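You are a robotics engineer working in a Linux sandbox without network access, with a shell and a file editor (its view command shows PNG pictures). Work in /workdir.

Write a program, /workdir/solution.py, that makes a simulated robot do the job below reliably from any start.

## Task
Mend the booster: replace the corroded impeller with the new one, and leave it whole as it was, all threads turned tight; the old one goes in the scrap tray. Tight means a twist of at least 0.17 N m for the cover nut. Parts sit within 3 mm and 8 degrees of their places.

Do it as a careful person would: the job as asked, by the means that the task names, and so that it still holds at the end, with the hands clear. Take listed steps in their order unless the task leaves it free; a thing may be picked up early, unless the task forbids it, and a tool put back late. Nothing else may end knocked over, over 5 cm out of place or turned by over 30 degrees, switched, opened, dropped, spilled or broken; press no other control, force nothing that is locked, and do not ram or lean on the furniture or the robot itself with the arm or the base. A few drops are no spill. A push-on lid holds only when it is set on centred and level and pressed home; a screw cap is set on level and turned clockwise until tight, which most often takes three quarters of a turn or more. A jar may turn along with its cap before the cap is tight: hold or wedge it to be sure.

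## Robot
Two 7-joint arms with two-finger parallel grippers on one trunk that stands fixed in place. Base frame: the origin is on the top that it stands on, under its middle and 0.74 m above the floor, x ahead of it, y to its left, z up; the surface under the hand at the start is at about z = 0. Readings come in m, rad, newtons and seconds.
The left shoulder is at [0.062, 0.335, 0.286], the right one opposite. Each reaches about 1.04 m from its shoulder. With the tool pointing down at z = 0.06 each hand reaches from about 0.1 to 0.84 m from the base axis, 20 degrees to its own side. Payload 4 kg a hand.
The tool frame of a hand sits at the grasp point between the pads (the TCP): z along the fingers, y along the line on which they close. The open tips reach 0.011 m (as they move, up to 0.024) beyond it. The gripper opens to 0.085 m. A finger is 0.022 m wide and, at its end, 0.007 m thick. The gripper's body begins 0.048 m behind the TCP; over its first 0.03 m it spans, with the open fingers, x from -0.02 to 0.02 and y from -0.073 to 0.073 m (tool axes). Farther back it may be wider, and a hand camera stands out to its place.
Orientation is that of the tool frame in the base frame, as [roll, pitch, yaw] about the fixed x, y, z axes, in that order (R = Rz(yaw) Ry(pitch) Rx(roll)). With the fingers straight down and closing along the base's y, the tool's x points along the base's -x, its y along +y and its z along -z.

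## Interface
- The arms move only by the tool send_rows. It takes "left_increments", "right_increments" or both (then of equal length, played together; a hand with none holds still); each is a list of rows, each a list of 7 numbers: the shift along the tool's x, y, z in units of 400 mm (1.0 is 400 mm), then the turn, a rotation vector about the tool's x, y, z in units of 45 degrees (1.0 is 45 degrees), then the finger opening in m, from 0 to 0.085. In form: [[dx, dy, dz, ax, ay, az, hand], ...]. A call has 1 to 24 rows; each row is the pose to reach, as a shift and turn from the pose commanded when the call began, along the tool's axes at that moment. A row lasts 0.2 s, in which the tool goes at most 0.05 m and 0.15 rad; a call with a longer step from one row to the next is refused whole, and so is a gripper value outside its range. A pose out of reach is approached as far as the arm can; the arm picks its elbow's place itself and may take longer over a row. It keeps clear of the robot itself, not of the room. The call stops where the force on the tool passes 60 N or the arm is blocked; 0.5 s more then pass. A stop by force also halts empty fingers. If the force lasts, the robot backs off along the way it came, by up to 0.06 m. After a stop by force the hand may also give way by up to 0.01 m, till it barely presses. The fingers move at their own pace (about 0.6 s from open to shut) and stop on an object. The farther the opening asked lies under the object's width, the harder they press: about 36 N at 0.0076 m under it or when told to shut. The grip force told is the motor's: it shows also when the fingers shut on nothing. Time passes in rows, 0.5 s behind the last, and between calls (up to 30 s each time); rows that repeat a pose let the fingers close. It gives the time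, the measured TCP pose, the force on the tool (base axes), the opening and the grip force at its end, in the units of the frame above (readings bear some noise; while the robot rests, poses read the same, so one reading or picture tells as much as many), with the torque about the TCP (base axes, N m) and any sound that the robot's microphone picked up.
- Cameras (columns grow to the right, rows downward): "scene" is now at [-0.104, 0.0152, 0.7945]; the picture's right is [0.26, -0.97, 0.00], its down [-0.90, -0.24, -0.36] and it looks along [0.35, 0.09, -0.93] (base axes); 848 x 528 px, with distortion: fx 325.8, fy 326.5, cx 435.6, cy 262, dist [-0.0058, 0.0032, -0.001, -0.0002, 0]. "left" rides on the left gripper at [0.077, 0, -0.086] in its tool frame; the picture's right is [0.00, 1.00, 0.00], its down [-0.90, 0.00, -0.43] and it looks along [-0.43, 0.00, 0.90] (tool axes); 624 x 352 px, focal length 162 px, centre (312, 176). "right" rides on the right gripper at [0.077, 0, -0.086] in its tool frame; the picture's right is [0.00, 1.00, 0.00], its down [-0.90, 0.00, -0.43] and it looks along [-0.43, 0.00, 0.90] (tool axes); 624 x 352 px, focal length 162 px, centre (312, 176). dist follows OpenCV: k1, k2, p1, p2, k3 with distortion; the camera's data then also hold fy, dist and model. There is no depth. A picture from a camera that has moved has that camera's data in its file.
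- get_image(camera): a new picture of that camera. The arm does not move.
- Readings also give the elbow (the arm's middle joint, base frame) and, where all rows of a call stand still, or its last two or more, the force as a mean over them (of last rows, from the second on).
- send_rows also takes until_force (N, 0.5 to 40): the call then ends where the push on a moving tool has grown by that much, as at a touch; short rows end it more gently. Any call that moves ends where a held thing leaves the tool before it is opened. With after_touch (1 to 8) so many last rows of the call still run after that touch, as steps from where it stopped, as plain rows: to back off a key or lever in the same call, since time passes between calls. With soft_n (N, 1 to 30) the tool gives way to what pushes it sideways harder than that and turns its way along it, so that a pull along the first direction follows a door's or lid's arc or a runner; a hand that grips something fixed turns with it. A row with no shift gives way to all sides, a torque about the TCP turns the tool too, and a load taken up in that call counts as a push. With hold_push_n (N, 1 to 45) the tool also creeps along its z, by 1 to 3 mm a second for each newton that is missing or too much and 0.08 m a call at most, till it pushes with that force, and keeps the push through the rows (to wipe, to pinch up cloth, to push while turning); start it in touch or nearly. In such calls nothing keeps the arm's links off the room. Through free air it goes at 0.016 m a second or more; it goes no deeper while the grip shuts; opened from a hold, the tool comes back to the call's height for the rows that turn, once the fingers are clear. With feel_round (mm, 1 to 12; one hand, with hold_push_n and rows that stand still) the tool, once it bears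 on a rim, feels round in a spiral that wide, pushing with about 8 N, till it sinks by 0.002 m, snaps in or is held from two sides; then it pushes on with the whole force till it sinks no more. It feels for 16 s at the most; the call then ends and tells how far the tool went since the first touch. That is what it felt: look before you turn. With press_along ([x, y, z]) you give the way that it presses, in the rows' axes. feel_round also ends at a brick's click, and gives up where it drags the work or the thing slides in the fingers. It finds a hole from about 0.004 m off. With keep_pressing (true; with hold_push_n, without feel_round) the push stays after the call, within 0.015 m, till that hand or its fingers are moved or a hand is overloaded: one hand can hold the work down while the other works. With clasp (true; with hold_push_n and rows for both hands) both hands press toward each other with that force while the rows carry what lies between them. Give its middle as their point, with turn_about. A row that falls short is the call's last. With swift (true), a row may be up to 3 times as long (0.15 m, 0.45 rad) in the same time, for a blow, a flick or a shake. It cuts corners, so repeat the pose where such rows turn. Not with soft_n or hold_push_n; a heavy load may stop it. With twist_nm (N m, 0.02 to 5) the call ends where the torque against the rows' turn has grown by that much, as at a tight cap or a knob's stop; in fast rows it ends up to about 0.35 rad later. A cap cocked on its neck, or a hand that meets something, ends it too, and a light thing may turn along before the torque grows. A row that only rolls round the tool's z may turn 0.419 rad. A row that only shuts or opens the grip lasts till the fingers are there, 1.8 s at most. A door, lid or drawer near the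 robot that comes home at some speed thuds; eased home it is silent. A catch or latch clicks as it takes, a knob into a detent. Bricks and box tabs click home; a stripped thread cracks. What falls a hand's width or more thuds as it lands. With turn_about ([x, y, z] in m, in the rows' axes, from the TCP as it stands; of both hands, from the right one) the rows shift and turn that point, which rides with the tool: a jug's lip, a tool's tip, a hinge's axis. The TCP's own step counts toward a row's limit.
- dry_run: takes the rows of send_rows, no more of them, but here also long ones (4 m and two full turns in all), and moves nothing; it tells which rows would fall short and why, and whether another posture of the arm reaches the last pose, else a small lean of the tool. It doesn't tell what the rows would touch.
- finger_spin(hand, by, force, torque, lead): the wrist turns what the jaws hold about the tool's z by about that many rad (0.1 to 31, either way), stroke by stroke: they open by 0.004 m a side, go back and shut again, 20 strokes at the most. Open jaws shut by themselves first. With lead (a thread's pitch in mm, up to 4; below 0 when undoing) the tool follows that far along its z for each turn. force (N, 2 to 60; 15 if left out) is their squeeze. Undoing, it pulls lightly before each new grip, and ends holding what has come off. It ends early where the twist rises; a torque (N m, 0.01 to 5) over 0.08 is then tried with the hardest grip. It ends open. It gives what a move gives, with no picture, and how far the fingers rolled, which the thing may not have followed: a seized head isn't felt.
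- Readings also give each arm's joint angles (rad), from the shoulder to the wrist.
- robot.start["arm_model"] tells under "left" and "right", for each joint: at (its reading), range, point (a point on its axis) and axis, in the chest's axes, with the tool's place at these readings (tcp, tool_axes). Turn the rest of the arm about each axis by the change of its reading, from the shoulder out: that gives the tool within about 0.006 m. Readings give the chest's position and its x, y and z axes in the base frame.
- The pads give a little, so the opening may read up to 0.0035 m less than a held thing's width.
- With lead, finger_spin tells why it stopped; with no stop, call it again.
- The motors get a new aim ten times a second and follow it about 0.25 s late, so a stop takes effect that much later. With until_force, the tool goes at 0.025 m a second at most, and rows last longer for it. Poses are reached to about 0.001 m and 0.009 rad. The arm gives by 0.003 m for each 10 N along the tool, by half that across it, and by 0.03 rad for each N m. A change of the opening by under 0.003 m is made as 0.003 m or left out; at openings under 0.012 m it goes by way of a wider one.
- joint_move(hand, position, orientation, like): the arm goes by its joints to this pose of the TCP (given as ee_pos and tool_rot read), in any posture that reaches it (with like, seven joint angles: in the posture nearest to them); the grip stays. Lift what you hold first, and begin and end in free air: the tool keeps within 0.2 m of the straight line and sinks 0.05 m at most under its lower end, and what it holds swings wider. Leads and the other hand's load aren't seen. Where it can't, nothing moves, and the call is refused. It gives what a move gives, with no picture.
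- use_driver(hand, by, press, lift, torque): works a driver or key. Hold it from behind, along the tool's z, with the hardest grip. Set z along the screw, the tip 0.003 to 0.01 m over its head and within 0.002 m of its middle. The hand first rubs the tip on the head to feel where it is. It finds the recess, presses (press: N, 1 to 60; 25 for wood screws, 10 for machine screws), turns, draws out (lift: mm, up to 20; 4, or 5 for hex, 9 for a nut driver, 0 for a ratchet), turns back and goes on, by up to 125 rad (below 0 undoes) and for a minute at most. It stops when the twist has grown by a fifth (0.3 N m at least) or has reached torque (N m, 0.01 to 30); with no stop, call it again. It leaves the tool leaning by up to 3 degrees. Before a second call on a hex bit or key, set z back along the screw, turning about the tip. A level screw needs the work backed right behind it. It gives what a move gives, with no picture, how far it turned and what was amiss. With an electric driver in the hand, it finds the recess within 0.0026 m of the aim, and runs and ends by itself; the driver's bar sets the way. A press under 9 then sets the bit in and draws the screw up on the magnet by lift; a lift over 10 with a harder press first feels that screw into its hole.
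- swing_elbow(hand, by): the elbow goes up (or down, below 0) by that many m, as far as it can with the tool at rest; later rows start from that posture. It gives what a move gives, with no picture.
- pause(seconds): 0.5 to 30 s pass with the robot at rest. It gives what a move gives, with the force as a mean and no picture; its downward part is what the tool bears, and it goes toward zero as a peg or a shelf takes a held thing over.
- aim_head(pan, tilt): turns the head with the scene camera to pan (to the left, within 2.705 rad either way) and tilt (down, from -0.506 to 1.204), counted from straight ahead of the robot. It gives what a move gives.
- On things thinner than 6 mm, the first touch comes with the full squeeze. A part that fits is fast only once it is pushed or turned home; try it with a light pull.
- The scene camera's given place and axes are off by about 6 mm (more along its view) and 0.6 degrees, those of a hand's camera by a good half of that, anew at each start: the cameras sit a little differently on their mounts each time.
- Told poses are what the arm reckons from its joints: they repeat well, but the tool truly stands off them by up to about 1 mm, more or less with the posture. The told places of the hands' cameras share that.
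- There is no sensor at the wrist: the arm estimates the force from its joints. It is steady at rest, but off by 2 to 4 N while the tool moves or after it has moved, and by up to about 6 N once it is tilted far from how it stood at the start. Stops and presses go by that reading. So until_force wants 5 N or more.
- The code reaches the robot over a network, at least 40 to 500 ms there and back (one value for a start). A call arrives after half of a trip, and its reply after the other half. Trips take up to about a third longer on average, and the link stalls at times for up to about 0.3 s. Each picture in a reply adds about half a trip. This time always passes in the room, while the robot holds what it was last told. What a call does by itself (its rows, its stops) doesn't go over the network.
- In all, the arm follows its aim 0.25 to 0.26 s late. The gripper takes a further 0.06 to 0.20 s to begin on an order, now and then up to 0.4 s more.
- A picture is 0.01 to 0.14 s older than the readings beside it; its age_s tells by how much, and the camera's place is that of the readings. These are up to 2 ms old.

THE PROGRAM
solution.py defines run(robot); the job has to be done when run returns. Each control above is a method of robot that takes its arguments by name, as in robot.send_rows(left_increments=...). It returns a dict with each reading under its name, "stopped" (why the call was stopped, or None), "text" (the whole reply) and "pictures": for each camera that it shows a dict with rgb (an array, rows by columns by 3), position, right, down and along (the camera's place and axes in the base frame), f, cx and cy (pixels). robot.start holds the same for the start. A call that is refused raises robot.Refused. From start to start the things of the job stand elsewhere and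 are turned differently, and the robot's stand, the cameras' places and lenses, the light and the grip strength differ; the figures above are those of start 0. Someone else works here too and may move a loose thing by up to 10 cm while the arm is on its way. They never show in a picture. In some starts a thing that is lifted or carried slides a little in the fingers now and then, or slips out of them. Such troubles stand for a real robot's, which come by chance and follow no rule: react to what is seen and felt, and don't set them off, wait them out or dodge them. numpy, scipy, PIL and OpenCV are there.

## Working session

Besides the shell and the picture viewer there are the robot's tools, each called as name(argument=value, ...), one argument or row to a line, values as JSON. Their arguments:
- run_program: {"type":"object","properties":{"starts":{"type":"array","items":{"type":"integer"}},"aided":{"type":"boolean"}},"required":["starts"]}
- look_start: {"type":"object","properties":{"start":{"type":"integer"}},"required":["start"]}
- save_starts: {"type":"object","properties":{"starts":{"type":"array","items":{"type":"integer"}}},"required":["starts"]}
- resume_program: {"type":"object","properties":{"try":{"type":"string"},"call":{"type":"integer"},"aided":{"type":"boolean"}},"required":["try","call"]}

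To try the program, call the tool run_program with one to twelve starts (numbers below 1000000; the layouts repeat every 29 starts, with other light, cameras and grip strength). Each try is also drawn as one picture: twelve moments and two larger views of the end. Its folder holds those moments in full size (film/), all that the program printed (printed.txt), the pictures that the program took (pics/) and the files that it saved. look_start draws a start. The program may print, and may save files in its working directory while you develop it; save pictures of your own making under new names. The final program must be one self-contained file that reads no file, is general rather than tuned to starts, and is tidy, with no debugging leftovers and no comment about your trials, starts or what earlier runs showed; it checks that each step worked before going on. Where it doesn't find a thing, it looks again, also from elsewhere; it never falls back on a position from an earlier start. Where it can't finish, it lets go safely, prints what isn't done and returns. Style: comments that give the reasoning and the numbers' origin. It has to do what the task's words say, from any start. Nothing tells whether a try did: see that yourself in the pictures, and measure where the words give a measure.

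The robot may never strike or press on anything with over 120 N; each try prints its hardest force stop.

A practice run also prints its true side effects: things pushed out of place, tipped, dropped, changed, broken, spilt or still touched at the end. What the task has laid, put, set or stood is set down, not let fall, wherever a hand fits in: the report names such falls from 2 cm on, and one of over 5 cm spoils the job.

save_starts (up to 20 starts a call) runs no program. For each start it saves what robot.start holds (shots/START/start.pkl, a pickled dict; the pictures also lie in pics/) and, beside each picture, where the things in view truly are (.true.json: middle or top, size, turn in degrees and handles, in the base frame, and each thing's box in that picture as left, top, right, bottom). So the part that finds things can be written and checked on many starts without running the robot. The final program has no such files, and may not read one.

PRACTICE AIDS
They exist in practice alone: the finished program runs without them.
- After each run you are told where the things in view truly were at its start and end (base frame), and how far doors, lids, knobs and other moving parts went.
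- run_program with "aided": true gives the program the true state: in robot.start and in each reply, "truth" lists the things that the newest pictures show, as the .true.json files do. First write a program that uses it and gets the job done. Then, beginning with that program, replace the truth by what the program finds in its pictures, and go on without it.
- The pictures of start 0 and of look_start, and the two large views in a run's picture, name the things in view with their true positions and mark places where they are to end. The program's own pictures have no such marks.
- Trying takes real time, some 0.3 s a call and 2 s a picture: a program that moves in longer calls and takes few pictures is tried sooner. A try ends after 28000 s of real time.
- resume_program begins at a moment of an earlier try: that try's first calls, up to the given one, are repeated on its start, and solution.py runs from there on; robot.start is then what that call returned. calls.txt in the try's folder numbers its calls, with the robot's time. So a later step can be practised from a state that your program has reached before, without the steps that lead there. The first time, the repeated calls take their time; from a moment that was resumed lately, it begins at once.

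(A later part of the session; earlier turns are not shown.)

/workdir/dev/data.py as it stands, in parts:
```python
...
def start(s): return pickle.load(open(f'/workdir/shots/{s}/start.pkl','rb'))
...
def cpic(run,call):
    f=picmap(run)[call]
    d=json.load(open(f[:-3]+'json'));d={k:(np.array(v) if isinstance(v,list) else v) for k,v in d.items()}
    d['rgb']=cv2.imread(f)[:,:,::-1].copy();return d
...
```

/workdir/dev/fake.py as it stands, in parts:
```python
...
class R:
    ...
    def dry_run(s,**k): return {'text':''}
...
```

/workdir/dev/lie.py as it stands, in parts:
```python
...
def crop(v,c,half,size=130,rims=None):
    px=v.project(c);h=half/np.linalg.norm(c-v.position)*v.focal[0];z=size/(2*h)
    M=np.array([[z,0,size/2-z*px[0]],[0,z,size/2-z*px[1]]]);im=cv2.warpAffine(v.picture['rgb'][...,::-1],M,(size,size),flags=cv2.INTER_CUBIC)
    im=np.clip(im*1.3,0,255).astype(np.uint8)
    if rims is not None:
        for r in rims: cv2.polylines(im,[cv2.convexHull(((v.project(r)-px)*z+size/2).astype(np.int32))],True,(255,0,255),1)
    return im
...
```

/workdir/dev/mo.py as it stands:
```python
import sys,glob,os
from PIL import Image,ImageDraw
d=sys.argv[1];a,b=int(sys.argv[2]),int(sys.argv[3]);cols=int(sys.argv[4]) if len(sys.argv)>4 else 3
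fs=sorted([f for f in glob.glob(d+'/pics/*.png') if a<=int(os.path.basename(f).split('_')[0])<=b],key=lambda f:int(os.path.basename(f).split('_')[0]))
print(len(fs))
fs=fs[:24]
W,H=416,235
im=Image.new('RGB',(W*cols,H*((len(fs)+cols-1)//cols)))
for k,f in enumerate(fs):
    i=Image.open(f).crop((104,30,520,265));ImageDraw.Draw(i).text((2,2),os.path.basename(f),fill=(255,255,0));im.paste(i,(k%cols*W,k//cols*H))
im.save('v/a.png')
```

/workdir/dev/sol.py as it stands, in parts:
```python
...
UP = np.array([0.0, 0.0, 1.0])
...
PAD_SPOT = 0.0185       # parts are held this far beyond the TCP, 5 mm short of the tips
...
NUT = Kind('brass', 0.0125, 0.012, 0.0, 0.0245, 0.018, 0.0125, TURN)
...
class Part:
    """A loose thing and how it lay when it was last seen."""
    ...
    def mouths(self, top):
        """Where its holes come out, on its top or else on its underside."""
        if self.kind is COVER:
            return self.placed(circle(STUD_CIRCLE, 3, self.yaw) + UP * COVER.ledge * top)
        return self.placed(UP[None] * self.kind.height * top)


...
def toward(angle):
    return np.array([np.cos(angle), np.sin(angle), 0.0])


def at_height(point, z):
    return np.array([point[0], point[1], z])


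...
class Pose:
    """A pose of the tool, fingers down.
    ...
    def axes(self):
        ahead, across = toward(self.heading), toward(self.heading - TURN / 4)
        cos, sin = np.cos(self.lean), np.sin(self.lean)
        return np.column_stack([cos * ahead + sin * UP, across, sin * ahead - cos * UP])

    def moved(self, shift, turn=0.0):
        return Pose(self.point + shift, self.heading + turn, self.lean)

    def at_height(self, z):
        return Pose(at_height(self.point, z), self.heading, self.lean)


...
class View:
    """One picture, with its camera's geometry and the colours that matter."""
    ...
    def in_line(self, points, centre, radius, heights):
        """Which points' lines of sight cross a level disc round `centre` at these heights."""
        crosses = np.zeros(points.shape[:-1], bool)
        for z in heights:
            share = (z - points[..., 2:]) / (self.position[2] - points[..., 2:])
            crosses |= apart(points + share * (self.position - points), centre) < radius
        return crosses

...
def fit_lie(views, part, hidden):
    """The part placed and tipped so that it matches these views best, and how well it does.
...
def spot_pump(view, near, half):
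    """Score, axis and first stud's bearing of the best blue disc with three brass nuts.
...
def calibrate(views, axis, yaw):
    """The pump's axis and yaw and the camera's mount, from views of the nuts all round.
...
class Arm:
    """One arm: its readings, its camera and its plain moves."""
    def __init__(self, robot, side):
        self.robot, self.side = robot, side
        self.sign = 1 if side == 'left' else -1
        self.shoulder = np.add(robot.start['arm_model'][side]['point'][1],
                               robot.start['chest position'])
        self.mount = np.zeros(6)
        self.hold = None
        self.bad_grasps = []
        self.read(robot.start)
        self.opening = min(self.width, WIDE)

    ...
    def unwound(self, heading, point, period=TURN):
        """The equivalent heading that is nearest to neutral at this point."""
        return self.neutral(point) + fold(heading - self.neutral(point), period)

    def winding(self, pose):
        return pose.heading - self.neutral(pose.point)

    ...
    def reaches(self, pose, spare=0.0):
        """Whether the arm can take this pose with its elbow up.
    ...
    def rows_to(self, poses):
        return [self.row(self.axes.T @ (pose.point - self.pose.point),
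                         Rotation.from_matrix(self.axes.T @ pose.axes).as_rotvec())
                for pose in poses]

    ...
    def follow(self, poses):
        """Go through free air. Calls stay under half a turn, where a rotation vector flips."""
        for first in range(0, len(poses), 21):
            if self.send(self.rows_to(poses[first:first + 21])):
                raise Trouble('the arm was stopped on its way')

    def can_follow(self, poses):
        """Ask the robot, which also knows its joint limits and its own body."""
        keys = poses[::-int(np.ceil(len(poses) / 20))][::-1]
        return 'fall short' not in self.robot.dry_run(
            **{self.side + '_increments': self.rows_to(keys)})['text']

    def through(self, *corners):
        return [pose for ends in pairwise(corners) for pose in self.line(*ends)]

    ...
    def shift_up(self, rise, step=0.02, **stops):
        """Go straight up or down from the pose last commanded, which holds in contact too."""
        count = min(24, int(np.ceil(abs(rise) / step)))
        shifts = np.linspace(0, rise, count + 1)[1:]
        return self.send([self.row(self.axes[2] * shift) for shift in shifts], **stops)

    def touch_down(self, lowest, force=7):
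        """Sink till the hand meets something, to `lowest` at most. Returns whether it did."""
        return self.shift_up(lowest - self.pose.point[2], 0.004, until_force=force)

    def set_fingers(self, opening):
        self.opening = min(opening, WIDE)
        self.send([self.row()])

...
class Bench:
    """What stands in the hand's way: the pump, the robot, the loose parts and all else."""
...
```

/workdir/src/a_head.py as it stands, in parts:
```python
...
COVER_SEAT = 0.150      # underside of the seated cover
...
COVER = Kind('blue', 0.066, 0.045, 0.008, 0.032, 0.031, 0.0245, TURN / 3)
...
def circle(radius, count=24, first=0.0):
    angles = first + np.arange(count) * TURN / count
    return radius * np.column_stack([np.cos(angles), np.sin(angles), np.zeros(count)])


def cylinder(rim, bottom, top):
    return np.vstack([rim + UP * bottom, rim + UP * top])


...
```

```bash
cd /workdir && sed -n 185,240p runs/038_start209/calls.txt | tr '\n' ';'; python3 dev/t31.py 2>&1 | tail -50
```

```text
185 388.7 s send_rows;186 393.8 s send_rows;187 394.7 s send_rows;188 395.6 s send_rows;189 400.5 s send_rows;190 405.5 s send_rows;191 406.4 s send_rows;192 407.4 s send_rows;193 412.3 s send_rows;194 417.3 s send_rows;195 418.2 s send_rows;196 419.1 s send_rows;197 424.0 s send_rows;198 429.1 s send_rows;199 430.0 s send_rows;200 430.9 s send_rows;201 436.0 s send_rows;202 440.8 s send_rows;203 441.7 s send_rows;204 442.6 s send_rows;205 447.8 s send_rows;206 452.6 s send_rows;207 453.5 s send_rows;208 454.4 s send_rows;209 459.3 s send_rows;210 464.2 s send_rows;211 465.2 s send_rows;212 466.1 s send_rows;213 471.0 s send_rows;214 475.8 s send_rows;215 476.7 s send_rows;216 477.2 s dry_run;217 478.6 s send_rows;218 479.8 s send_rows;219 484.7 s send_rows;220 488.2 s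 send_rows;221 494.5 s joint_move;222 496.0 s send_rows;223 496.2 s dry_run;224 500.6 s send_rows;225 501.8 s pause;226 502.0 s get_image;227 503.0 s dry_run;228 505.1 s send_rows;229 506.4 s pause;230 506.6 s get_image;231 507.6 s dry_run;232 509.9 s send_rows;233 511.1 s pause;234 511.3 s get_image;235 512.4 s dry_run;236 514.5 s send_rows;237 515.7 s pause;238 515.9 s get_image;239 517.0 s dry_run;240 520.1 s send_rows;real 027_start90 r0.05 z0.25 moved 0.00 dz 0.06 row 3/21 roll 0.00 z0.17 t0
real 027_start90 r0.05 z0.25 moved 0.00 dz 0.06 row 3/21 roll 0.00 z0.17 t0
real 027_start90 r0.05 z0.26 moved 0.00 dz 0.06 row 4/21 roll 0.00 z0.17 t0
real 027_start90 r0.05 z0.25 moved 0.00 dz 0.06 row 4/21 roll 0.00 z0.17 t0
real 027_start90 r0.05 z0.25 moved 0.00 dz 0.06 row 4/21 roll 0.00 z0.17 t0
real 034_start122 r0.05 z0.29 moved 0.00 dz 0.09 row 4/21 LOST
real 031_start121 r0.06 z0.24 moved 0.30 dz 0.21 row 10/19 roll 0.04 z0.01 t90
real 025_start79 r0.06 z0.22 moved 0.04 dz 0.02 row 4/21 roll 0.04 z0.17 t0
real 025_start72 r0.10 z0.24 moved 0.15 dz 0.21 row 3/12 roll 0.01 z0.01 t0
real 035_start130 r0.10 z0.22 moved 0.10 dz 0.02 row 12/21 roll 0.23 z0.01 t180
real 031_start124 r0.10 z0.22 moved 0.05 dz 0.02 row 9/21 roll 0.25 z0.01 t90
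real 020_start9 r0.10 z0.22 moved 0.09 dz 0.02 row 7/21 roll 0.19 z0.01 t180
real 018_start15 r0.12 z0.24 moved 0.03 dz 0.21 row 18/21 LOST
real 020_start9 r0.12 z0.18 moved 0.06 dz 0.15 row 17/21 roll 0.11 z0.01 t180
real 018_start15 r0.12 z0.19 moved 0.00 dz 0.16 row 9/21 LOST
real 028_start91 r0.13 z0.24 moved 0.04 dz 0.21 row 17/21 roll 0.01 z0.01 t0
real 024_start65 r0.13 z0.24 moved 0.05 dz 0.21 row 15/21 roll 0.02 z0.01 t0
real 025_start70 r0.15 z0.22 moved 0.14 dz 0.02 row 9/20 roll 0.04 z0.01 t0
real 029_start94 r0.15 z0.24 moved 0.03 dz 0.21 row 13/21 roll 0.24 z0.01 t180
real 025_start78 r0.15 z0.24 moved 0.20 dz 0.04 row 13/21 roll 0.03 z0.01 t0
real 019_start10 r0.16 z0.24 moved 0.20 dz 0.04 row 20/21 LOST
real 029_start94 r0.16 z0.20 moved 0.00 dz 0.17 row 8/21 roll 0.01 z0.01 t0
real 018_start15 r0.17 z0.24 moved 0.01 dz 0.21 row 12/21 LOST
real 029_start94 r0.17 z0.08 moved 0.12 dz 0.05 row 9/9 roll 0.06 z0.01 t130
real 033_start124 r0.17 z0.18 moved 0.00 dz 0.14 row 7/21 roll 0.01 z0.01 t41
real 029_start94 r0.17 z0.09 moved 0.02 dz 0.06 row 9/13 roll 0.02 z0.01 t180
real 024_start60 r0.17 z0.14 moved 0.00 dz 0.10 row 5/21 roll 0.05 z0.01 t90
real 026_start83 r0.17 z0.15 moved 0.00 dz 0.12 row 6/21 roll 0.01 z0.01 t0
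real 020_start15 r0.18 z0.14 moved 0.00 dz 0.11 row 5/21 roll 0.00 z0.01 t0
real 024_start65 r0.18 z0.09 moved 0.23 dz -0.10 row 21/21 roll 0.00 z0.01 t0
real 024_start67 r0.18 z0.23 moved 0.23 dz 0.03 row 17/21 roll 0.00 z0.01 t0
real 029_start97 r0.19 z0.22 moved 0.00 dz 0.18 row 9/21 roll 0.03 z0.01 t90
real 031_start125 r0.19 z0.14 moved 0.00 dz 0.10 row 5/21 roll 0.01 z0.01 t0
real 031_start125 r0.21 z0.05 moved 0.15 dz -0.14 row 6/13 roll 0.00 z0.01 t0
real 029_start97 r0.23 z0.09 moved 0.00 dz 0.06 row 5/21 roll 0.02 z0.01 t90
real 033_start118 r0.25 z0.22 moved 0.21 dz 0.02 row 14/19 roll 0.16 z0.01 t180
real 029_start94 r0.25 z0.26 moved 0.14 dz 0.23 row 21/21 roll 0.02 z0.01 t180
real 028_start91 r0.26 z0.17 moved 0.25 dz 0.14 row 11/15 roll 0.12 z0.01 t180
inj r 0 0.09 z 0.12 0.21 [0. 0. 0.]
inj r 0 0.09 z 0.21 1 [0.   0.   0.   0.   0.01 0.02 0.11 0.18 9.   9.   9.  ]
inj r 0.09 0.14 z 0.21 1 [0.02 0.03 9.  ]
inj r 0.14 1 z 0 0.12 [0.   0.   0.   0.   0.   0.   0.01]
inj r 0.14 1 z 0.12 0.21 [0. 9. 9.]
inj r 0.14 1 z 0.21 1 [0.   0.   0.   0.02 0.05 0.06 0.07 0.09 0.15 0.17 9.   9.  ]
```

```bash
cd /workdir && cp solution.py dev/final_038.py && cat > solution.py <<'E'
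import numpy as np
def run(robot):
    def show(r): print(r['clock'],r['right_ee_pos'],r['right_contact_force'],r['right_grip_width'],r['right_grasp_force'],r['right_joint angles'],r['stopped'])
    show(robot.start)
    robot.get_image(camera='right')
    n=7
    r=robot.send_rows(right_increments=[[0,0,-0.0235*(k+1)/0.4,0,0,0,0.0] for k in range(n)]);show(r)
    robot.get_image(camera='right')
E
```

```text
(no output)
```

resume_program(
  try="038_start209",
  call=215,
  aided=true,
)

```text
start 209: the program ran to its end; ended at 479 s after 3 calls; force stops 0; side effects: none; picture: runs/039_start209/film.png
truly, at the start (base frame, m): new impeller middle [0.003, -0.126, 0.012], turned 123.0 degrees; pump cover middle [0.189, -0.08, 0.166], turned -90.0 degrees; cover nut middle [0.227, -0.127, 0.167], turned -90.0 degrees; cover nut middle [0.227, -0.033, 0.167], turned -90.0 degrees; cover nut middle [0.146, -0.08, 0.167], turned -90.0 degrees; booster scrap top [0.21, 0.12, 0.004], turned -90.0 degrees; leaflet middle [0.396, 0.036, 0.133], turned -94.0 degrees; thumb nut middle [0.346, -0.392, 0.008], turned -90.0 degrees; leaflet middle [0.781, 0.195, 0.133], turned 90.0 degrees; thumb nut middle [0.289, -0.392, 0.008], turned -90.0 degrees; thumb nut middle [0.232, -0.392, 0.008], turned -90.0 degrees; green slat middle [0.323, -0.535, 0.033], turned -90.0 degrees; thumb nut middle [0.175, -0.392, 0.008], turned -90.0 degrees; white slat middle [0.365, -0.535, 0.033], turned -90.0 degrees; white slat middle [0.281, -0.535, 0.033], turned -90.0 degrees; white slat middle [0.239, -0.535, 0.033], turned -90.0 degrees
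truly, at the end (base frame, m): new impeller middle [0.003, -0.126, 0.012], turned 123.0 degrees; pump cover middle [0.189, -0.08, 0.166], turned -90.0 degrees; cover nut middle [0.358, -0.301, 0.009], turned -140.0 degrees; cover nut middle [0.478, -0.261, 0.009], turned 131.0 degrees; cover nut middle [0.146, -0.08, 0.173], turned 66.0 degrees; booster scrap top [0.21, 0.12, 0.004], turned -90.0 degrees; leaflet middle [0.396, 0.036, 0.133], turned -94.0 degrees; scrap tray middle [0.21, 0.12, 0.014], turned -90.0 degrees; thumb nut middle [0.175, -0.392, 0.008], turned -90.0 degrees; thumb nut middle [0.232, -0.392, 0.008], turned -90.0 degrees; thumb nut middle [0.289, -0.392, 0.008], turned -90.0 degrees
476.7 [0.1453, -0.0805, 0.1988] [-1.6, 0.0, -0.1] 0.0244 42.1 [-1.208, -0.082, -2.316, 2.19, -0.077, 0.894, 2.442] None
478.5 [0.1452, -0.0812, 0.287] [-2.1, 0.3, -0.3] 0.0 33.9 [-1.093, 0.087, -2.327, 1.986, 0.068, 1.21, 2.244] stopped in row 4 (right hand): the held thing left the tool; the commanded pose is now the measured one
```

```bash
cd /workdir && cat > solution.py <<'E'
import numpy as np
def run(robot):
    def show(r): print(r['clock'],r['right_ee_pos'],r['right_contact_force'],r['right_grip_width'],r['right_grasp_force'],r['stopped'],end=' ')
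    def nuts():
        r=robot.get_image(camera='right');print([(t['centre'],t.get('tilt')) for t in r['truth'] if t['name']=='cover nut' and t['centre'][2]>0.1])
    show(robot.start);nuts()
    for d in (0.003,0.003,0.005,0.01,0.01,0.01,0.01,0.02,0.02,0.03):
        r=robot.send_rows(right_increments=[[0,0,-d/0.4,0,0,0,0.0]]);show(r);nuts()
E
```

```text
(no output)
```

resume_program(
  try="038_start209",
  call=215,
  aided=true,
)

```text
start 209: the program ran to its end; ended at 489 s after 21 calls; force stops 0; side effects: none; picture: runs/040_start209/film.png
truly, at the start (base frame, m): new impeller middle [0.003, -0.126, 0.012], turned 123.0 degrees; pump cover middle [0.189, -0.08, 0.166], turned -90.0 degrees; cover nut middle [0.227, -0.127, 0.167], turned -90.0 degrees; cover nut middle [0.227, -0.033, 0.167], turned -90.0 degrees; cover nut middle [0.146, -0.08, 0.167], turned -90.0 degrees; booster scrap top [0.21, 0.12, 0.004], turned -90.0 degrees; leaflet middle [0.396, 0.036, 0.133], turned -94.0 degrees; thumb nut middle [0.346, -0.392, 0.008], turned -90.0 degrees; leaflet middle [0.781, 0.195, 0.133], turned 90.0 degrees; thumb nut middle [0.289, -0.392, 0.008], turned -90.0 degrees; thumb nut middle [0.232, -0.392, 0.008], turned -90.0 degrees; green slat middle [0.323, -0.535, 0.033], turned -90.0 degrees; thumb nut middle [0.175, -0.392, 0.008], turned -90.0 degrees; white slat middle [0.365, -0.535, 0.033], turned -90.0 degrees; white slat middle [0.281, -0.535, 0.033], turned -90.0 degrees; white slat middle [0.239, -0.535, 0.033], turned -90.0 degrees
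truly, at the end (base frame, m): new impeller middle [0.003, -0.126, 0.012], turned 123.0 degrees; pump cover middle [0.189, -0.08, 0.166], turned -90.0 degrees; cover nut middle [0.358, -0.301, 0.009], turned -140.0 degrees; cover nut middle [0.478, -0.261, 0.009], turned 131.0 degrees; cover nut middle [0.124, -0.061, 0.012], turned -43.0 degrees; booster scrap top [0.21, 0.12, 0.004], turned -90.0 degrees; leaflet middle [0.396, 0.036, 0.133], turned -94.0 degrees; scrap tray middle [0.21, 0.12, 0.014], turned -90.0 degrees; thumb nut middle [0.175, -0.392, 0.008], turned -90.0 degrees; thumb nut middle [0.232, -0.392, 0.008], turned -90.0 degrees
476.7 [0.1453, -0.0805, 0.1988] [-1.6, 0.0, -0.1] 0.0244 42.1 None [([0.146, -0.08, 0.177], 1)]
477.9 [0.1453, -0.0803, 0.2018] [-0.7, -0.2, -0.8] 0.0244 42.0 None [([0.146, -0.08, 0.18], 1)]
479.2 [0.1453, -0.0806, 0.2052] [-2.8, 0.9, -0.9] 0.0244 41.9 None [([0.146, -0.08, 0.184], 1)]
480.4 [0.1455, -0.0806, 0.2102] [-0.3, -0.7, 0.1] 0.0244 41.9 None [([0.146, -0.081, 0.189], 1)]
481.7 [0.1453, -0.0809, 0.2206] [-1.1, 0.3, -0.2] 0.0239 0.0 None []
482.6 [0.1455, -0.0813, 0.2226] [-1.4, -0.2, -0.4] 0.0 34.4 stopped in row 1 (right hand): the held thing left the tool; the commanded pose is now the measured one []
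483.8 [0.145, -0.0813, 0.2324] [-2.8, -0.4, 0.7] 0.0 34.4 None []
485.1 [0.1455, -0.0818, 0.2424] [-2.2, 1.1, 0.2] 0.0 33.5 None []
486.5 [0.1455, -0.0816, 0.2629] [-3.1, 0.6, -1.4] 0.0 33.4 None []
487.8 [0.145, -0.0815, 0.2826] [-1.1, 0.3, -1.0] 0.0 34.0 None []
489.0 [0.1453, -0.0816, 0.3126] [-0.2, -0.2, -1.4] 0.0 33.5 None []
```

```bash
cd /workdir && cp dev/final_038.py solution.py && python3 dev/mo.py runs/038_start209 265 430 3
```

```text
28
```

View /workdir/v/a.png

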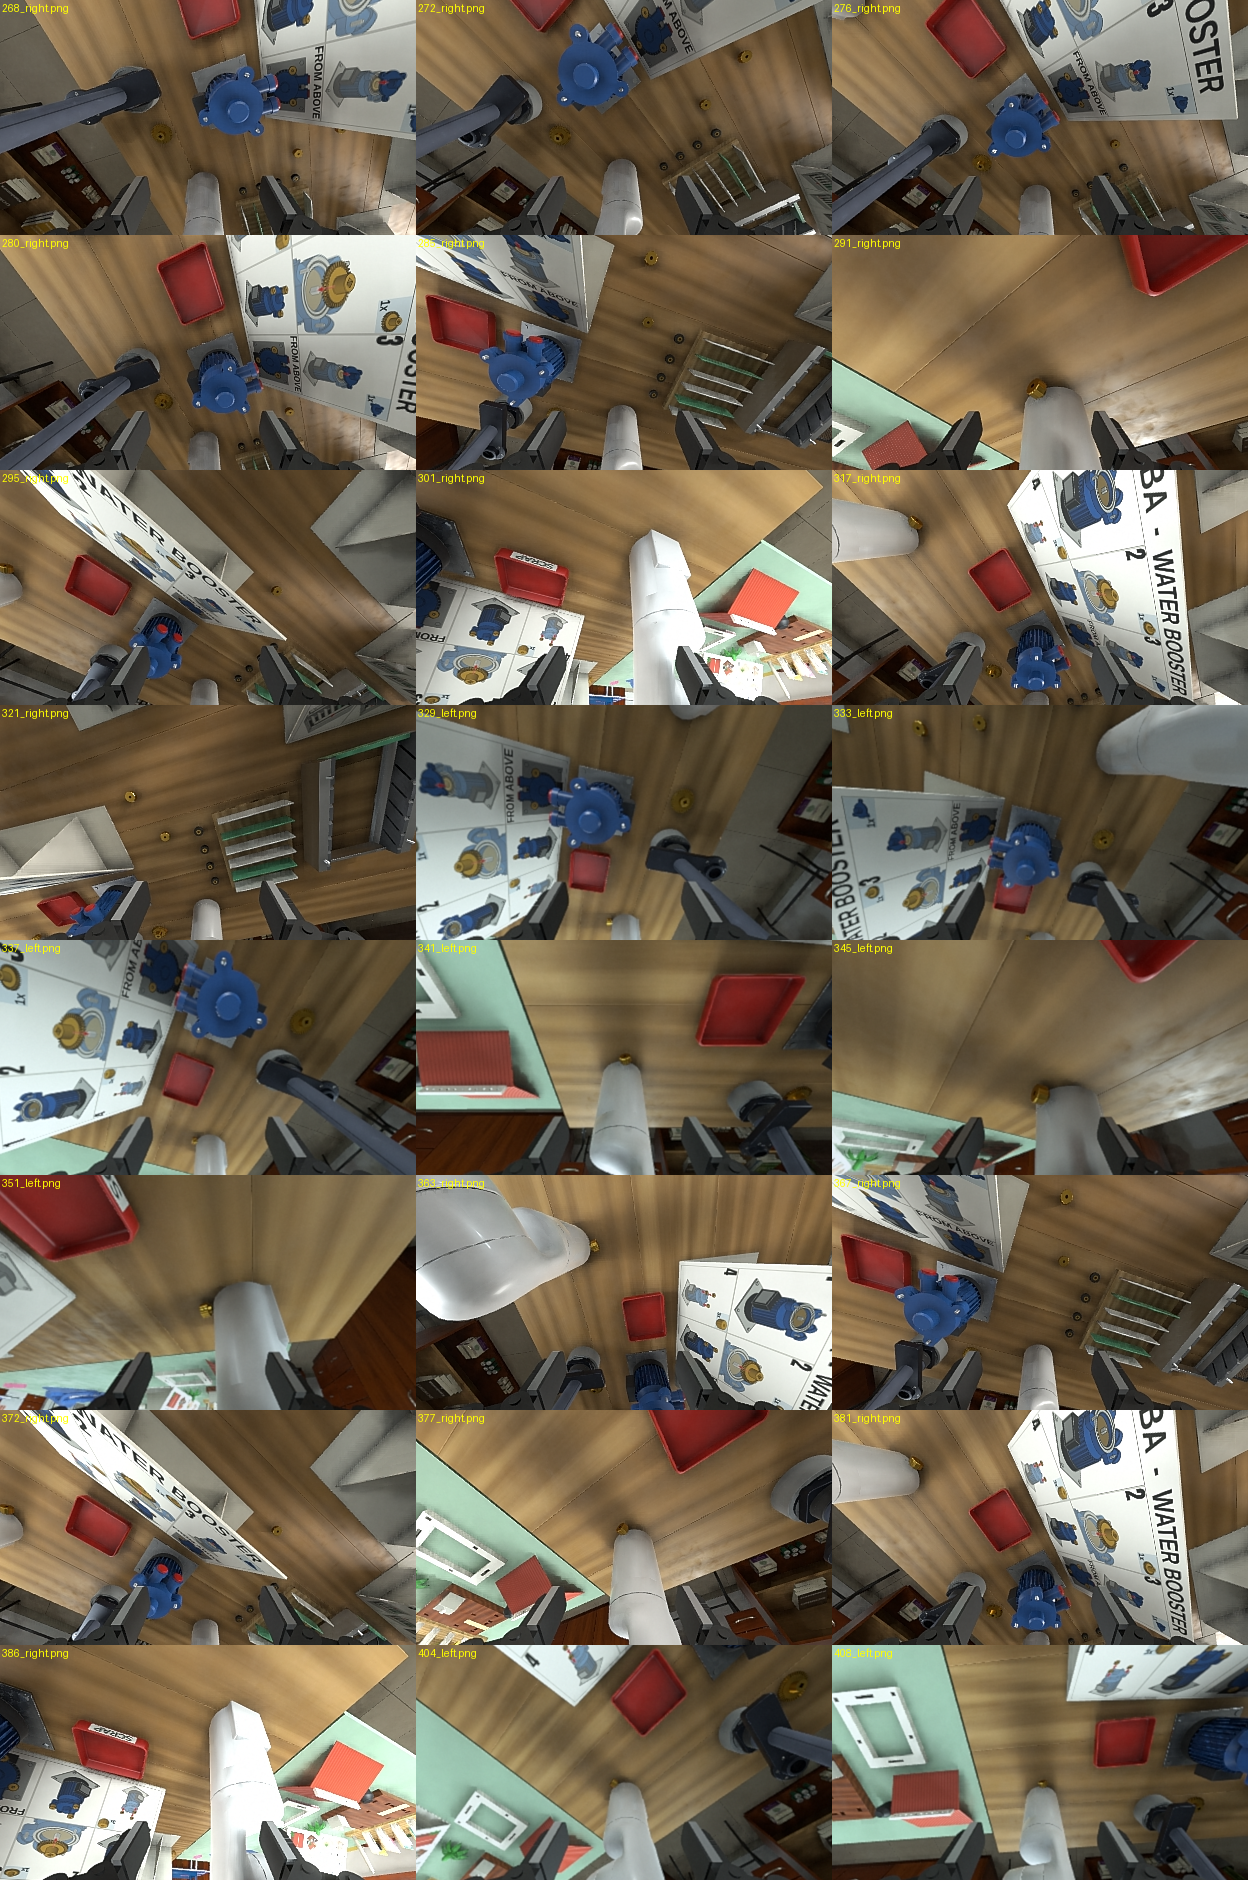

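```bash
cd /workdir && cat dev/sol.py > solution.py && cat >> solution.py <<'E'

import pickle
def run(robot):
    st=pickle.load(open('/workdir/shots/0/start.pkl','rb')) if False else None
    class R:
        pass
    if 'arm_model' not in robot.start:
        robot.start['arm_model']={'left':{'point':[0,[0.062,0.335,0.0]]},'right':{'point':[0,[0.062,-0.335,0.0]]}}
    nut=Part('n',NUT,np.array([0.116,0.321,0.012]))
    for side in ('left','right'):
        arm=Arm(robot,side);arm.opening=0.04;print(side,arm.pose,arm.shoulder);seen=set()
        for lean in (0.5,0.65,0.8,0.9,1.05,-0.5,-0.65,-0.8,-0.9,-1.05):
            line=''
            for b in (-1.3,-0.9,-0.6,-0.25,0.1,0.4):
                # the tool points toward the foot, from bearing b
                h=b+np.pi if lean>0 else b
                g=Pose(nut.centre,h,lean);g=g.moved(-PAD_SPOT*g.axes[:,2]+UP*0.003)
                back=g.moved(-0.2*g.axes[:,2])
                hh=arm.unwound(h,back.point);g=replace(g,heading=hh);back=replace(back,heading=hh)
                way=[arm.pose.at_height(0.4),replace(back.at_height(0.35),lean=0.0),back]+[g.moved(-d*g.axes[:,2]) for d in (0.1,0.05,0.02,0.0)]
                t=robot.dry_run(**{side+'_increments':arm.rows_to(way)})['text']
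                ok='fall short' not in t
                line+=' %s%s'%('R' if arm.reaches(g) else 'r','+' if ok else '-')
                if not ok and len(seen)<4 and arm.reaches(g) and b==-0.25: seen.add(t);print('   ',t[:420].replace('\n',' '))
            print(lean,line)
E
```

```text
(no output)
```

resume_program(
  try="038_start209",
  call=619,
  aided=true,
)

```text
start 209: the program ran to its end; ended at 1127 s after 120 calls; force stops 0; side effects: none; picture: runs/041_start209/film.png
truly, at the start (base frame, m): new impeller middle [0.003, -0.126, 0.012], turned 123.0 degrees; pump cover middle [0.189, -0.08, 0.166], turned -90.0 degrees; cover nut middle [0.227, -0.127, 0.167], turned -90.0 degrees; cover nut middle [0.227, -0.033, 0.167], turned -90.0 degrees; cover nut middle [0.146, -0.08, 0.167], turned -90.0 degrees; booster scrap top [0.21, 0.12, 0.004], turned -90.0 degrees; leaflet middle [0.396, 0.036, 0.133], turned -94.0 degrees; thumb nut middle [0.346, -0.392, 0.008], turned -90.0 degrees; leaflet middle [0.781, 0.195, 0.133], turned 90.0 degrees; thumb nut middle [0.289, -0.392, 0.008], turned -90.0 degrees; thumb nut middle [0.232, -0.392, 0.008], turned -90.0 degrees; green slat middle [0.323, -0.535, 0.033], turned -90.0 degrees; thumb nut middle [0.175, -0.392, 0.008], turned -90.0 degrees; white slat middle [0.365, -0.535, 0.033], turned -90.0 degrees; white slat middle [0.281, -0.535, 0.033], turned -90.0 degrees; white slat middle [0.239, -0.535, 0.033], turned -90.0 degrees
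truly, at the end (base frame, m): new impeller middle [0.003, -0.126, 0.012], turned 123.0 degrees; pump cover middle [0.189, -0.08, 0.166], turned -90.0 degrees; cover nut middle [0.358, -0.301, 0.009], turned -140.0 degrees; cover nut middle [0.478, -0.261, 0.009], turned 131.0 degrees; cover nut middle [0.116, 0.321, 0.012], turned 100.0 degrees; booster scrap top [0.21, 0.12, 0.004], turned -90.0 degrees; white slat middle [0.365, -0.535, 0.033], turned -90.0 degrees; green slat middle [0.323, -0.535, 0.033], turned -90.0 degrees; thumb nut middle [0.346, -0.392, 0.008], turned -90.0 degrees; white slat middle [0.281, -0.535, 0.033], turned -90.0 degrees; thumb nut middle [0.289, -0.392, 0.008], turned -90.0 degrees; white slat middle [0.239, -0.535, 0.033], turned -90.0 degrees; thumb nut middle [0.232, -0.392, 0.008], turned -90.0 degrees
left Pose(point=array([0.3925, 0.4348, 0.4257]), heading=np.float64(0.292988814583659), lean=np.float64(0.002000031278098395)) [0.0623 0.3349 0.2858]
0.5  r- r- r- r- r- r-
0.65  r- r- r- r- r- r-
0.8  r- r- r+ r+ r+ r-
0.9  r- r- r+ r+ r+ r-
1.05  r- r- r+ r+ r+ r-
-0.5  r- r- r- r- r- r-
-0.65  r- r- r- r+ r+ r-
-0.8  R- R- R+ R+ R+ R-
-0.9  R- R- R+ R+ R+ R-
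-1.05  R- R- R+ R+ R+ R-
right Pose(point=array([ 0.3956, -0.4286,  0.4258]), heading=np.float64(-0.2899968146922507), lean=np.float64(0.0020000025365413737)) [ 0.0652 -0.3288  0.2858]
    right hand would fall short: row 2, 3, 4, 5, 6, 7 (row 2: joint 6, 7 at its end (1 is at the shoulder); short by 0.179 m and 0.75 rad; no clear posture reaches the last pose from here; it does with the tool turned by [0.07, 0.262, 0.0] rad about the base axes)
0.5  R- R- R- R- R- r-
    right hand would fall short: row 2, 3, 4, 5, 6, 7 (row 2: joint 6, 7 at its end (1 is at the shoulder); short by 0.172 m and 0.733 rad; no clear posture reaches the last pose from here; it does with the tool turned by [0.07, 0.262, 0.0] rad about the base axes)
0.65  r- R- R- R- r- r-
    right hand would fall short: row 2, 3, 4, 5, 6, 7 (row 2: joint 6, 7 at its end (1 is at the shoulder); short by 0.167 m and 0.716 rad; another posture of the arm reaches the last pose)
0.8  r- r- R+ R- r- r-
    right hand would fall short: row 2, 3, 4, 5, 6, 7 (row 2: joint 6, 7 at its end (1 is at the shoulder); short by 0.164 m and 0.716 rad; another posture of the arm reaches the last pose)
0.9  r- r- R+ R- r- r-
1.05  r- r- R+ R- r- r-
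-0.5  R- R- R- R- R- r-
-0.65  r- R- R+ R- r- r-
-0.8  r- r- R+ R- r- r-
-0.9  r- r- R+ R- r- r-
-1.05  r- r- R+ R- r- r-
```

```bash
cd /workdir && sed -n 272,300p runs/038_start207/calls.txt | tr '\n' ';'; cat dev/t17.py; cat runs/038_start207/pics/352_right.json | head -c 600; python3 -c "
from PIL import Image
a=Image.open('runs/038_start207/pics/319_right.png').crop((222,120,402,260)).resize((720,560),Image.LANCZOS)
b=Image.open('runs/038_start207/pics/352_right.png').crop((222,110,402,250)).resize((720,560),Image.LANCZOS)
im=Image.new('RGB',(1440,560));im.paste(a,(0,0));im.paste(b,(720,0));im.save('v/a.png')"
```

```text
272 559.1 s send_rows;273 562.7 s send_rows;274 564.0 s send_rows;275 565.1 s pause;276 565.2 s get_image;277 570.5 s send_rows;278 571.5 s send_rows;279 575.3 s send_rows;280 579.2 s joint_move;281 580.6 s send_rows;282 580.8 s dry_run;283 584.2 s send_rows;284 585.3 s pause;285 585.4 s get_image;286 586.3 s dry_run;287 588.3 s send_rows;288 589.4 s pause;289 589.6 s get_image;290 590.4 s dry_run;291 592.4 s send_rows;292 593.5 s pause;293 593.6 s get_image;294 594.5 s dry_run;295 599.4 s send_rows;296 600.2 s send_rows;297 601.3 s pause;298 601.4 s get_image;299 601.7 s dry_run;300 605.7 s send_rows;from lie import *
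import re
def replay(run,upto):
    L=open('/workdir/runs/%s/log.txt'%run).read().split('\n');w={'left':.085,'right':.085};pics=[];ctx=[];cal=None
    for l in L:
        m=re.match(r'\s*(\d+)\s+[\d.]+ ( *)(.*)',l)
        if not m: continue
        n,d,t=int(m[1]),len(m[2]),m[3]
        if n>upto: break
        if t.startswith('> '): ctx=ctx[:d]+[t.split()[1]]
        else: ctx=ctx[:d]
        if t.startswith('go '): w['left' if t[3]=='l' else 'right']=float(re.search(r' w (\S+)',t)[1])
        if t.startswith('calibrate'):
            a=re.findall(r'array\(\[(.*?)\]\)',t);cal=[np.array(eval(x)) for x in a]
        if t.startswith('pic') and ctx and ctx[-1] in('survey','search') and 'scene' not in t: pics.append((n,t.split()[1],w[t.split()[1]],ctx[-1]))
    side=pics[0][1]
    return cal[0],[(c,View(cpic(run,n),cal[1] if s==side else np.zeros(6),ww)) for n,s,ww,c in pics]
def heights(b): return (b.gap<0).sum(axis=2)*b.CELL
if __name__=='__main__':
    ims=[]
    for run,upto in [a.split(':') for a in sys.argv[1:]]:
        axis,V=replay(run,int(upto));b=Bench(axis,0.0,[np.array([.062,.335,.286]),np.array([.062,-.335,.286])],[])
        b.carve([v for c,v in V if c=='survey']);h0=heights(b)
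        for c,v in V:
            if c!='survey': b.carve([v])
        col=[cv2.applyColorMap(cv2.resize((h[::-1,::-1]/0.3*255).astype(np.uint8),None,fx=3,fy=3,interpolation=0),cv2.COLORMAP_JET) for h in (h0,heights(b))]
        ims.append(np.vstack(col));print(run,len(V))
    cv2.imwrite('/workdir/v/a.png',np.hstack(ims))
{"position": [0.4439, -0.2089, 0.1719], "right": [-0.5369, -0.8437, -0.0015], "down": [-0.6506, 0.4129, 0.6375], "along": [-0.5372, 0.3432, -0.7705], "f": 161.6, "cx": 312.0, "cy": 176.0, "age_s": 0.037}
```

View /workdir/v/a.png

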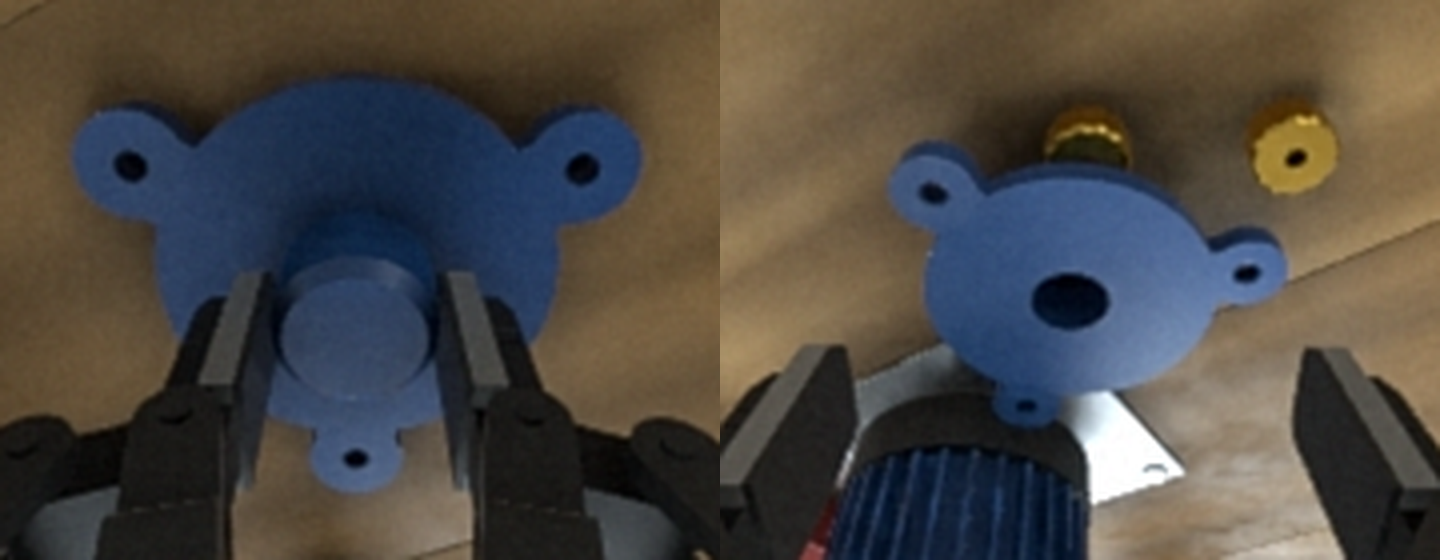

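```bash
cd /workdir && cat dev/lie.py | head -30; cat dev/t30.py; cat > dev/t34.py <<'E'
from lie import *
import time
run='038_start207'
def V(n,m=np.zeros(6),w=0.085): return View(cpic(run,n),m,w)
sc,ax,yaw=spot_pump(V(12),np.array([0.25,-0.03,0]),0.08)
axis,yaw,mount,mis=calibrate([V(n) for n in (16,20,23,27)],ax,yaw);print(axis,yaw,mount,mis)
b=Bench(axis,0.0,[np.array([.062,.335,.286]),np.array([.062,-.335,.286])],[])
solids=[cylinder(at_height(c,0)+circle(r),0,t) for c,r,t in b.pump]
hidden=[(solids,[at_height(axis,COVER_SEAT)+circle(0.036)])]
for ns in ((343,347,352,356),(420,424,430,434),(498,502,508,512)):
    views=[V(n,mount) for n in ns]
    g=Part('c',COVER,np.array([0.358,-0.135,0.0155]))
    views=[v for v in views if not v.in_line(g.centre,axis,0.068,(0.03,0.08,0.13,0.176))]
    t=time.time();p,s=fit_lie(views,g,hidden);print(len(views),p.centre,p.axis,p.base,np.degrees(p.yaw),s,time.time()-t)
E
cd dev && python3 t34.py
```

```text
import sys;sys.path.insert(0,'/workdir/dev')
from data import *;from sol import *
np.set_printoptions(precision=3,suppress=True,linewidth=200)
def kind_of(n): return NUT if 'nut' in n else COVER if 'cover' in n else NEW_IMPELLER if 'new' in n else OLD_IMPELLER
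def mk(d): return Part(d['name'],kind_of(d['name']),d['centre'],d['yaw'],d['tip'])
def cases(*runs):
    for r in runs:
        for d in sorted(glob.glob('/workdir/runs/%s*'%r)):
            if not os.path.exists(d+'/lie.pkl'): continue
            run=os.path.basename(d);T=dict(pickle.load(open(d+'/truths.pkl','rb')));seen=[]
            for e in pickle.load(open(d+'/lie.pkl','rb')):
                p=mk(e['part']);nm='cover nut' if p.kind is NUT else 'pump cover' if p.kind is COVER else p.name
                ts=[t for c in e['calls'] for t in (T[c] or []) if t['name']==nm]
                t=min(ts,key=lambda t:np.linalg.norm(np.array(t['centre'])-p.centre)) if ts else None
                key=(nm,tuple(np.round(p.centre/0.012)),t and (t['yaw'],t.get('tilt')))
                if key in seen: continue
                seen.append(key)
                yield run,e,p,[mk(o) for o in e['others']],t,lambda e=e,run=run:[View(cpic(run,c),e['mount'],w) for c,w in zip(e['calls'],e['widths'])]
def crop(v,c,half,size=130,rims=None):
    px=v.project(c);h=half/np.linalg.norm(c-v.position)*v.focal[0];z=size/(2*h)
    M=np.array([[z,0,size/2-z*px[0]],[0,z,size/2-z*px[1]]]);im=cv2.warpAffine(v.picture['rgb'][...,::-1],M,(size,size),flags=cv2.INTER_CUBIC)
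    im=np.clip(im*1.3,0,255).astype(np.uint8)
    if rims is not None:
        for r in rims: cv2.polylines(im,[cv2.convexHull(((v.project(r)-px)*z+size/2).astype(np.int32))],True,(255,0,255),1)
    return im
if __name__=='__main__':
    for run,e,p,o,t,views in cases(*sys.argv[1:]): print(run,e['n'],p.name,p.centre,len(e['calls']),t and (t['centre'],t['yaw'],t.get('tilt')),t and t.get('size'))
from lie import *
import sol
def old(self,part,rims):
    sight=self.view.position-part.centre;facing=part.axis@sight/np.linalg.norm(sight)
    holes=ndimage.map_coordinates(self.holes,self.pixels(part.mouths(facing>0)).T[::-1],order=1).mean()
    return self.weights[self.draw(rims)].sum()+abs(facing)*holes
new=sol.Outline.match
def desc(f,m,t):
    d=np.linalg.norm(f.centre-np.array(t['centre']))*1e3 if t else 999
    return 'm%5.2f d%5.1f b%5.1f t%3.0f'%(m,d,f.base*1e3,np.degrees(np.arccos(f.axis[2]))),d
n=same=0
for run,e,p,o,t,views in cases(*sys.argv[1:]):
    if p.kind is COVER: continue
    try: V=views()
    except Exception as x: continue
    H=e.get('hidden') or [(list(x.rims()),[]) for x in o]
    sol.Outline.match=old;f0,m0=fit_lie(V,p,H)
    per=[old(Outline(v,p,H),f0,f0.rims()) for v in V];n+=1
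    if min(per)>0.05: same+=1;continue
    sol.Outline.match=new;f1,m1=fit_lie(V,p,H)
    print(run[:12],e['n'],p.name[:6],np.round(f1.centre,2),'|',desc(f0,m0,t)[0],'|',desc(f1,m1,t)[0],'| T',t and t.get('tilt'),np.round(per,1),flush=True)
print(n,same)Traceback (most recent call last):
  File "/workdir/dev/t34.py", line 5, in <module>
    sc,ax,yaw=spot_pump(V(12),np.array([0.25,-0.03,0]),0.08)
                        ~^^^^
  File "/workdir/dev/t34.py", line 4, in V
    def V(n,m=np.zeros(6),w=0.085): return View(cpic(run,n),m,w)
                                                ~~~~^^^^^^^
  File "/workdir/dev/data.py", line 27, in cpic
    f=picmap(run)[call]
      ~~~~~~^^^^^
  File "/workdir/dev/data.py", line 23, in picmap
    calls=[int(l.split()[0]) for l in open(d+'/log.txt') if ' pic ' in l]
                                      ~~~~^^^^^^^^^^^^^^
FileNotFoundError: [Errno 2] No such file or directory: '/workdir/runs/038_start207/log.txt'
```

```bash
cd /workdir && cat dev/data.py; sed -i "s#^def V(n.*#def V(n,m=np.zeros(6),w=0.085): return View(rawpic(run,n),m,w)#" dev/t34.py; cat >> dev/data.py <<'E'

def rawpic(run,n):
    import json,glob,numpy as np
    from PIL import Image
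    f=glob.glob('/workdir/runs/%s/pics/%03d_*.png'%(run,n))[0]
    d={k:(np.array(v) if isinstance(v,list) else v) for k,v in json.load(open(f[:-3]+'json')).items()}
    d['rgb']=np.array(Image.open(f).convert('RGB'));return d
E
cd dev && python3 t34.py
```

```text
import pickle,json,glob,os,numpy as np,cv2
def starts():
    return sorted(int(os.path.basename(d)) for d in glob.glob('/workdir/shots/*'))
def start(s): return pickle.load(open(f'/workdir/shots/{s}/start.pkl','rb'))
def truth(s):
    th={}
    for k in (s,s%29,s%29+29):
        for c in ['scene','left','right']:
            f=f'/workdir/shots/{k}/pics/000_{c}.true.json'
            if os.path.exists(f):
                for t in json.load(open(f))['things']:
                    th[(t['name'],tuple(t.get('centre',t.get('top'))))]=t
    return list(th.values())
def named(T,n): return [t for t in T if t['name']==n]
def pic(run,n):
    f=sorted(glob.glob(f'/workdir/runs/{run}/pics/{n:03d}_*.png'))[0]
    d=json.load(open(f[:-3]+'json'));d={k:(np.array(v) if isinstance(v,list) else v) for k,v in d.items()}
    d['rgb']=cv2.imread(f)[:,:,::-1].copy();return d
def rundir(run):
    return glob.glob(f'/workdir/runs/{run}')[0]
def picmap(run):
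    d=rundir(run)
    calls=[int(l.split()[0]) for l in open(d+'/log.txt') if ' pic ' in l]
    files=[f for f in sorted(glob.glob(d+'/pics/*.png'),key=lambda f:int(os.path.basename(f).split('_')[0])) if not os.path.basename(f).startswith('000')]
    return dict(zip(calls,files))
def cpic(run,call):
    f=picmap(run)[call]
    d=json.load(open(f[:-3]+'json'));d={k:(np.array(v) if isinstance(v,list) else v) for k,v in d.items()}
    d['rgb']=cv2.imread(f)[:,:,::-1].copy();return d
def mount(run):
    import re
    for l in open(rundir(run)+'/log.txt'):
        if 'calibrate' in l:
            a=re.findall(r'array\(\[([^\]]*)\]',l);return np.array([float(x) for x in a[1].split(',')])
[ 0.25  -0.031  0.   ] 1.0399603113393072 [ 0.001  0.004 -0.002 -0.003 -0.002 -0.001] 0.22869365366429406
3 [ 0.328 -0.133  0.016] [ 0.001 -0.001 -1.   ] 1.2039557726519629e-06 -0.29656119212177595 0.7086863735866775 18.987407684326172
3 [ 0.338 -0.123  0.016] [-0.001 -0.001 -1.   ] 4.459978382581609e-06 27.993220478849622 0.5096456343100336 18.279622554779053
3 [ 0.355 -0.119  0.016] [ 0.  0. -1.] 2.1669930365571244e-07 -12.79643822651608 0.6264531951207023 18.877278089523315
```

```bash
cd /workdir && cat >> dev/t34.py <<'E'
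    print(p.mouths(True));break
E
cd dev && python3 t34.py; cd ..; cat dev/sol.py > solution.py && cat >> solution.py <<'E'

def run(robot):
    np.set_printoptions(precision=3,suppress=True)
    robot.start['arm_model']={'left':{'point':[0,[0.062,0.335,0.0]]},'right':{'point':[0,[0.062,-0.335,0.0]]}}
    arm=Arm(robot,'right');arm.opening=0.04
    def tr(tag):
        r=robot.get_image(camera='right');print(tag,arm.pose.point,'%.2f'%arm.pose.lean,arm.width,arm.force,[(t['centre'],t['yaw'],t.get('tilt')) for t in r['truth'] if t['name']=='pump cover'])
    c=np.array([0.328,-0.133,0.027]);b=EARB
    ear=c+0.055*toward(b);h=arm.unwound(b+np.pi,ear)
    g=Pose(ear,h,0.5);g=g.moved(-PAD_SPOT*g.axes[:,2])
    print(arm.winding(g),arm.reaches(g))
    arm.follow(arm.through(arm.pose,replace(g.at_height(0.3),lean=0.0),g.moved(UP*0.06)));tr('above')
    arm.touch_down(g.point[2],10);tr('at')
    arm.set_fingers(0);tr('shut')
    for k in range(5):
        arm.shift_up(0.025);tr('up')
    robot.get_image(camera='scene')
E
```

```text
[ 0.25  -0.031  0.   ] 1.0399603113393072 [ 0.001  0.004 -0.002 -0.003 -0.002 -0.001] 0.22869365366429406
3 [ 0.328 -0.133  0.016] [ 0.001 -0.001 -1.   ] 1.2039557726519629e-06 -0.29656119212177595 0.7086863735866775 16.034924507141113
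[[ 0.294 -0.091  0.023]
 [ 0.381 -0.124  0.023]
 [ 0.309 -0.183  0.023]]
```

```bash
cd /workdir && sed -i 's/b=EARB/b=-1.93/;s/arm.opening=0.04$/arm.opening=0.036/' solution.py && tail -16 solution.py | head -8
```

```text
def run(robot):
    np.set_printoptions(precision=3,suppress=True)
    robot.start['arm_model']={'left':{'point':[0,[0.062,0.335,0.0]]},'right':{'point':[0,[0.062,-0.335,0.0]]}}
    arm=Arm(robot,'right');arm.opening=0.036
    def tr(tag):
        r=robot.get_image(camera='right');print(tag,arm.pose.point,'%.2f'%arm.pose.lean,arm.width,arm.force,[(t['centre'],t['yaw'],t.get('tilt')) for t in r['truth'] if t['name']=='pump cover'])
    c=np.array([0.328,-0.133,0.027]);b=-1.93
    ear=c+0.055*toward(b);h=arm.unwound(b+np.pi,ear)
```

resume_program(
  try="038_start207",
  call=281,
  aided=true,
)

```text
start 207: the program crashed; ended at 586 s after 1 calls; force stops 0; side effects: none; picture: runs/042_start207/film.png
truly, at the start (base frame, m): new impeller middle [0.245, -0.198, 0.012], turned 1.0 degrees; pump cover middle [0.239, -0.03, 0.166], turned -90.0 degrees; cover nut middle [0.277, -0.077, 0.167], turned -90.0 degrees; cover nut middle [0.277, 0.017, 0.167], turned -90.0 degrees; cover nut middle [0.196, -0.03, 0.167], turned -90.0 degrees; booster scrap top [0.256, 0.113, 0.004], turned -175.0 degrees; leaflet middle [0.511, 0.146, 0.133], turned -77.0 degrees; thumb nut middle [0.396, -0.342, 0.008], turned -90.0 degrees; thumb nut middle [0.339, -0.342, 0.008], turned -90.0 degrees; scrap tray middle [0.256, 0.113, 0.014], turned -175.0 degrees; thumb nut middle [0.282, -0.342, 0.008], turned -90.0 degrees; thumb nut middle [0.225, -0.342, 0.008], turned -90.0 degrees; white slat middle [0.415, -0.485, 0.033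], turned -90.0 degrees; green slat middle [0.373, -0.485, 0.033], turned -90.0 degrees; white slat middle [0.331, -0.485, 0.033], turned -90.0 degrees
truly, at the end (base frame, m): new impeller middle [0.25, -0.03, 0.153], turned 1.0 degrees; pump cover middle [0.321, -0.124, 0.016], turned 40.0 degrees; cover nut middle [0.449, -0.15, 0.009], turned -28.0 degrees; cover nut middle [0.331, -0.209, 0.009], turned -3.0 degrees; cover nut middle [0.36, -0.158, 0.009], turned -65.0 degrees; corroded impeller middle [0.258, 0.111, 0.016], turned -114.0 degrees; booster scrap top [0.256, 0.113, 0.004], turned -175.0 degrees; thumb nut middle [0.282, -0.342, 0.008], turned -90.0 degrees; thumb nut middle [0.339, -0.342, 0.008], turned -90.0 degrees; thumb nut middle [0.225, -0.342, 0.008], turned -90.0 degrees; thumb nut middle [0.396, -0.342, 0.008], turned -90.0 degrees; white slat middle [0.289, -0.485, 0.033], turned -90.0 degrees; white slat middle [0.331, -0.485, 0.033], turned -90.0 degrees; green slat middle [0.247, -0.485, 0.033], turned -90.0 degrees; green slat middle [0.373, -0.485, 0.033], turned -90.0 degrees; slat board middle [0.31, -0.485, 0.009], turned -90.0 degrees
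0.6831491796114195 False
Traceback (most recent call last):
  File "solution.py", line 1603, in run
    arm.follow(arm.through(arm.pose,replace(g.at_height(0.3),lean=0.0),g.moved(UP*0.06)));tr('above')
    ~~~~~~~~~~^^^^^^^^^^^^^^^^^^^^^^^^^^^^^^^^^^^^^^^^^^^^^^^^^^^^^^^^^^^^^^^^^^^^^^^^^^^
  File "solution.py", line 670, in follow
    if self.send(self.rows_to(poses[first:first + 21])):
       ~~~~~~~~~^^^^^^^^^^^^^^^^^^^^^^^^^^^^^^^^^^^^^^^
  File "solution.py", line 664, in send
    raise Trouble('a pose was out of reach')
<run_path>.Trouble: a pose was out of reach
```

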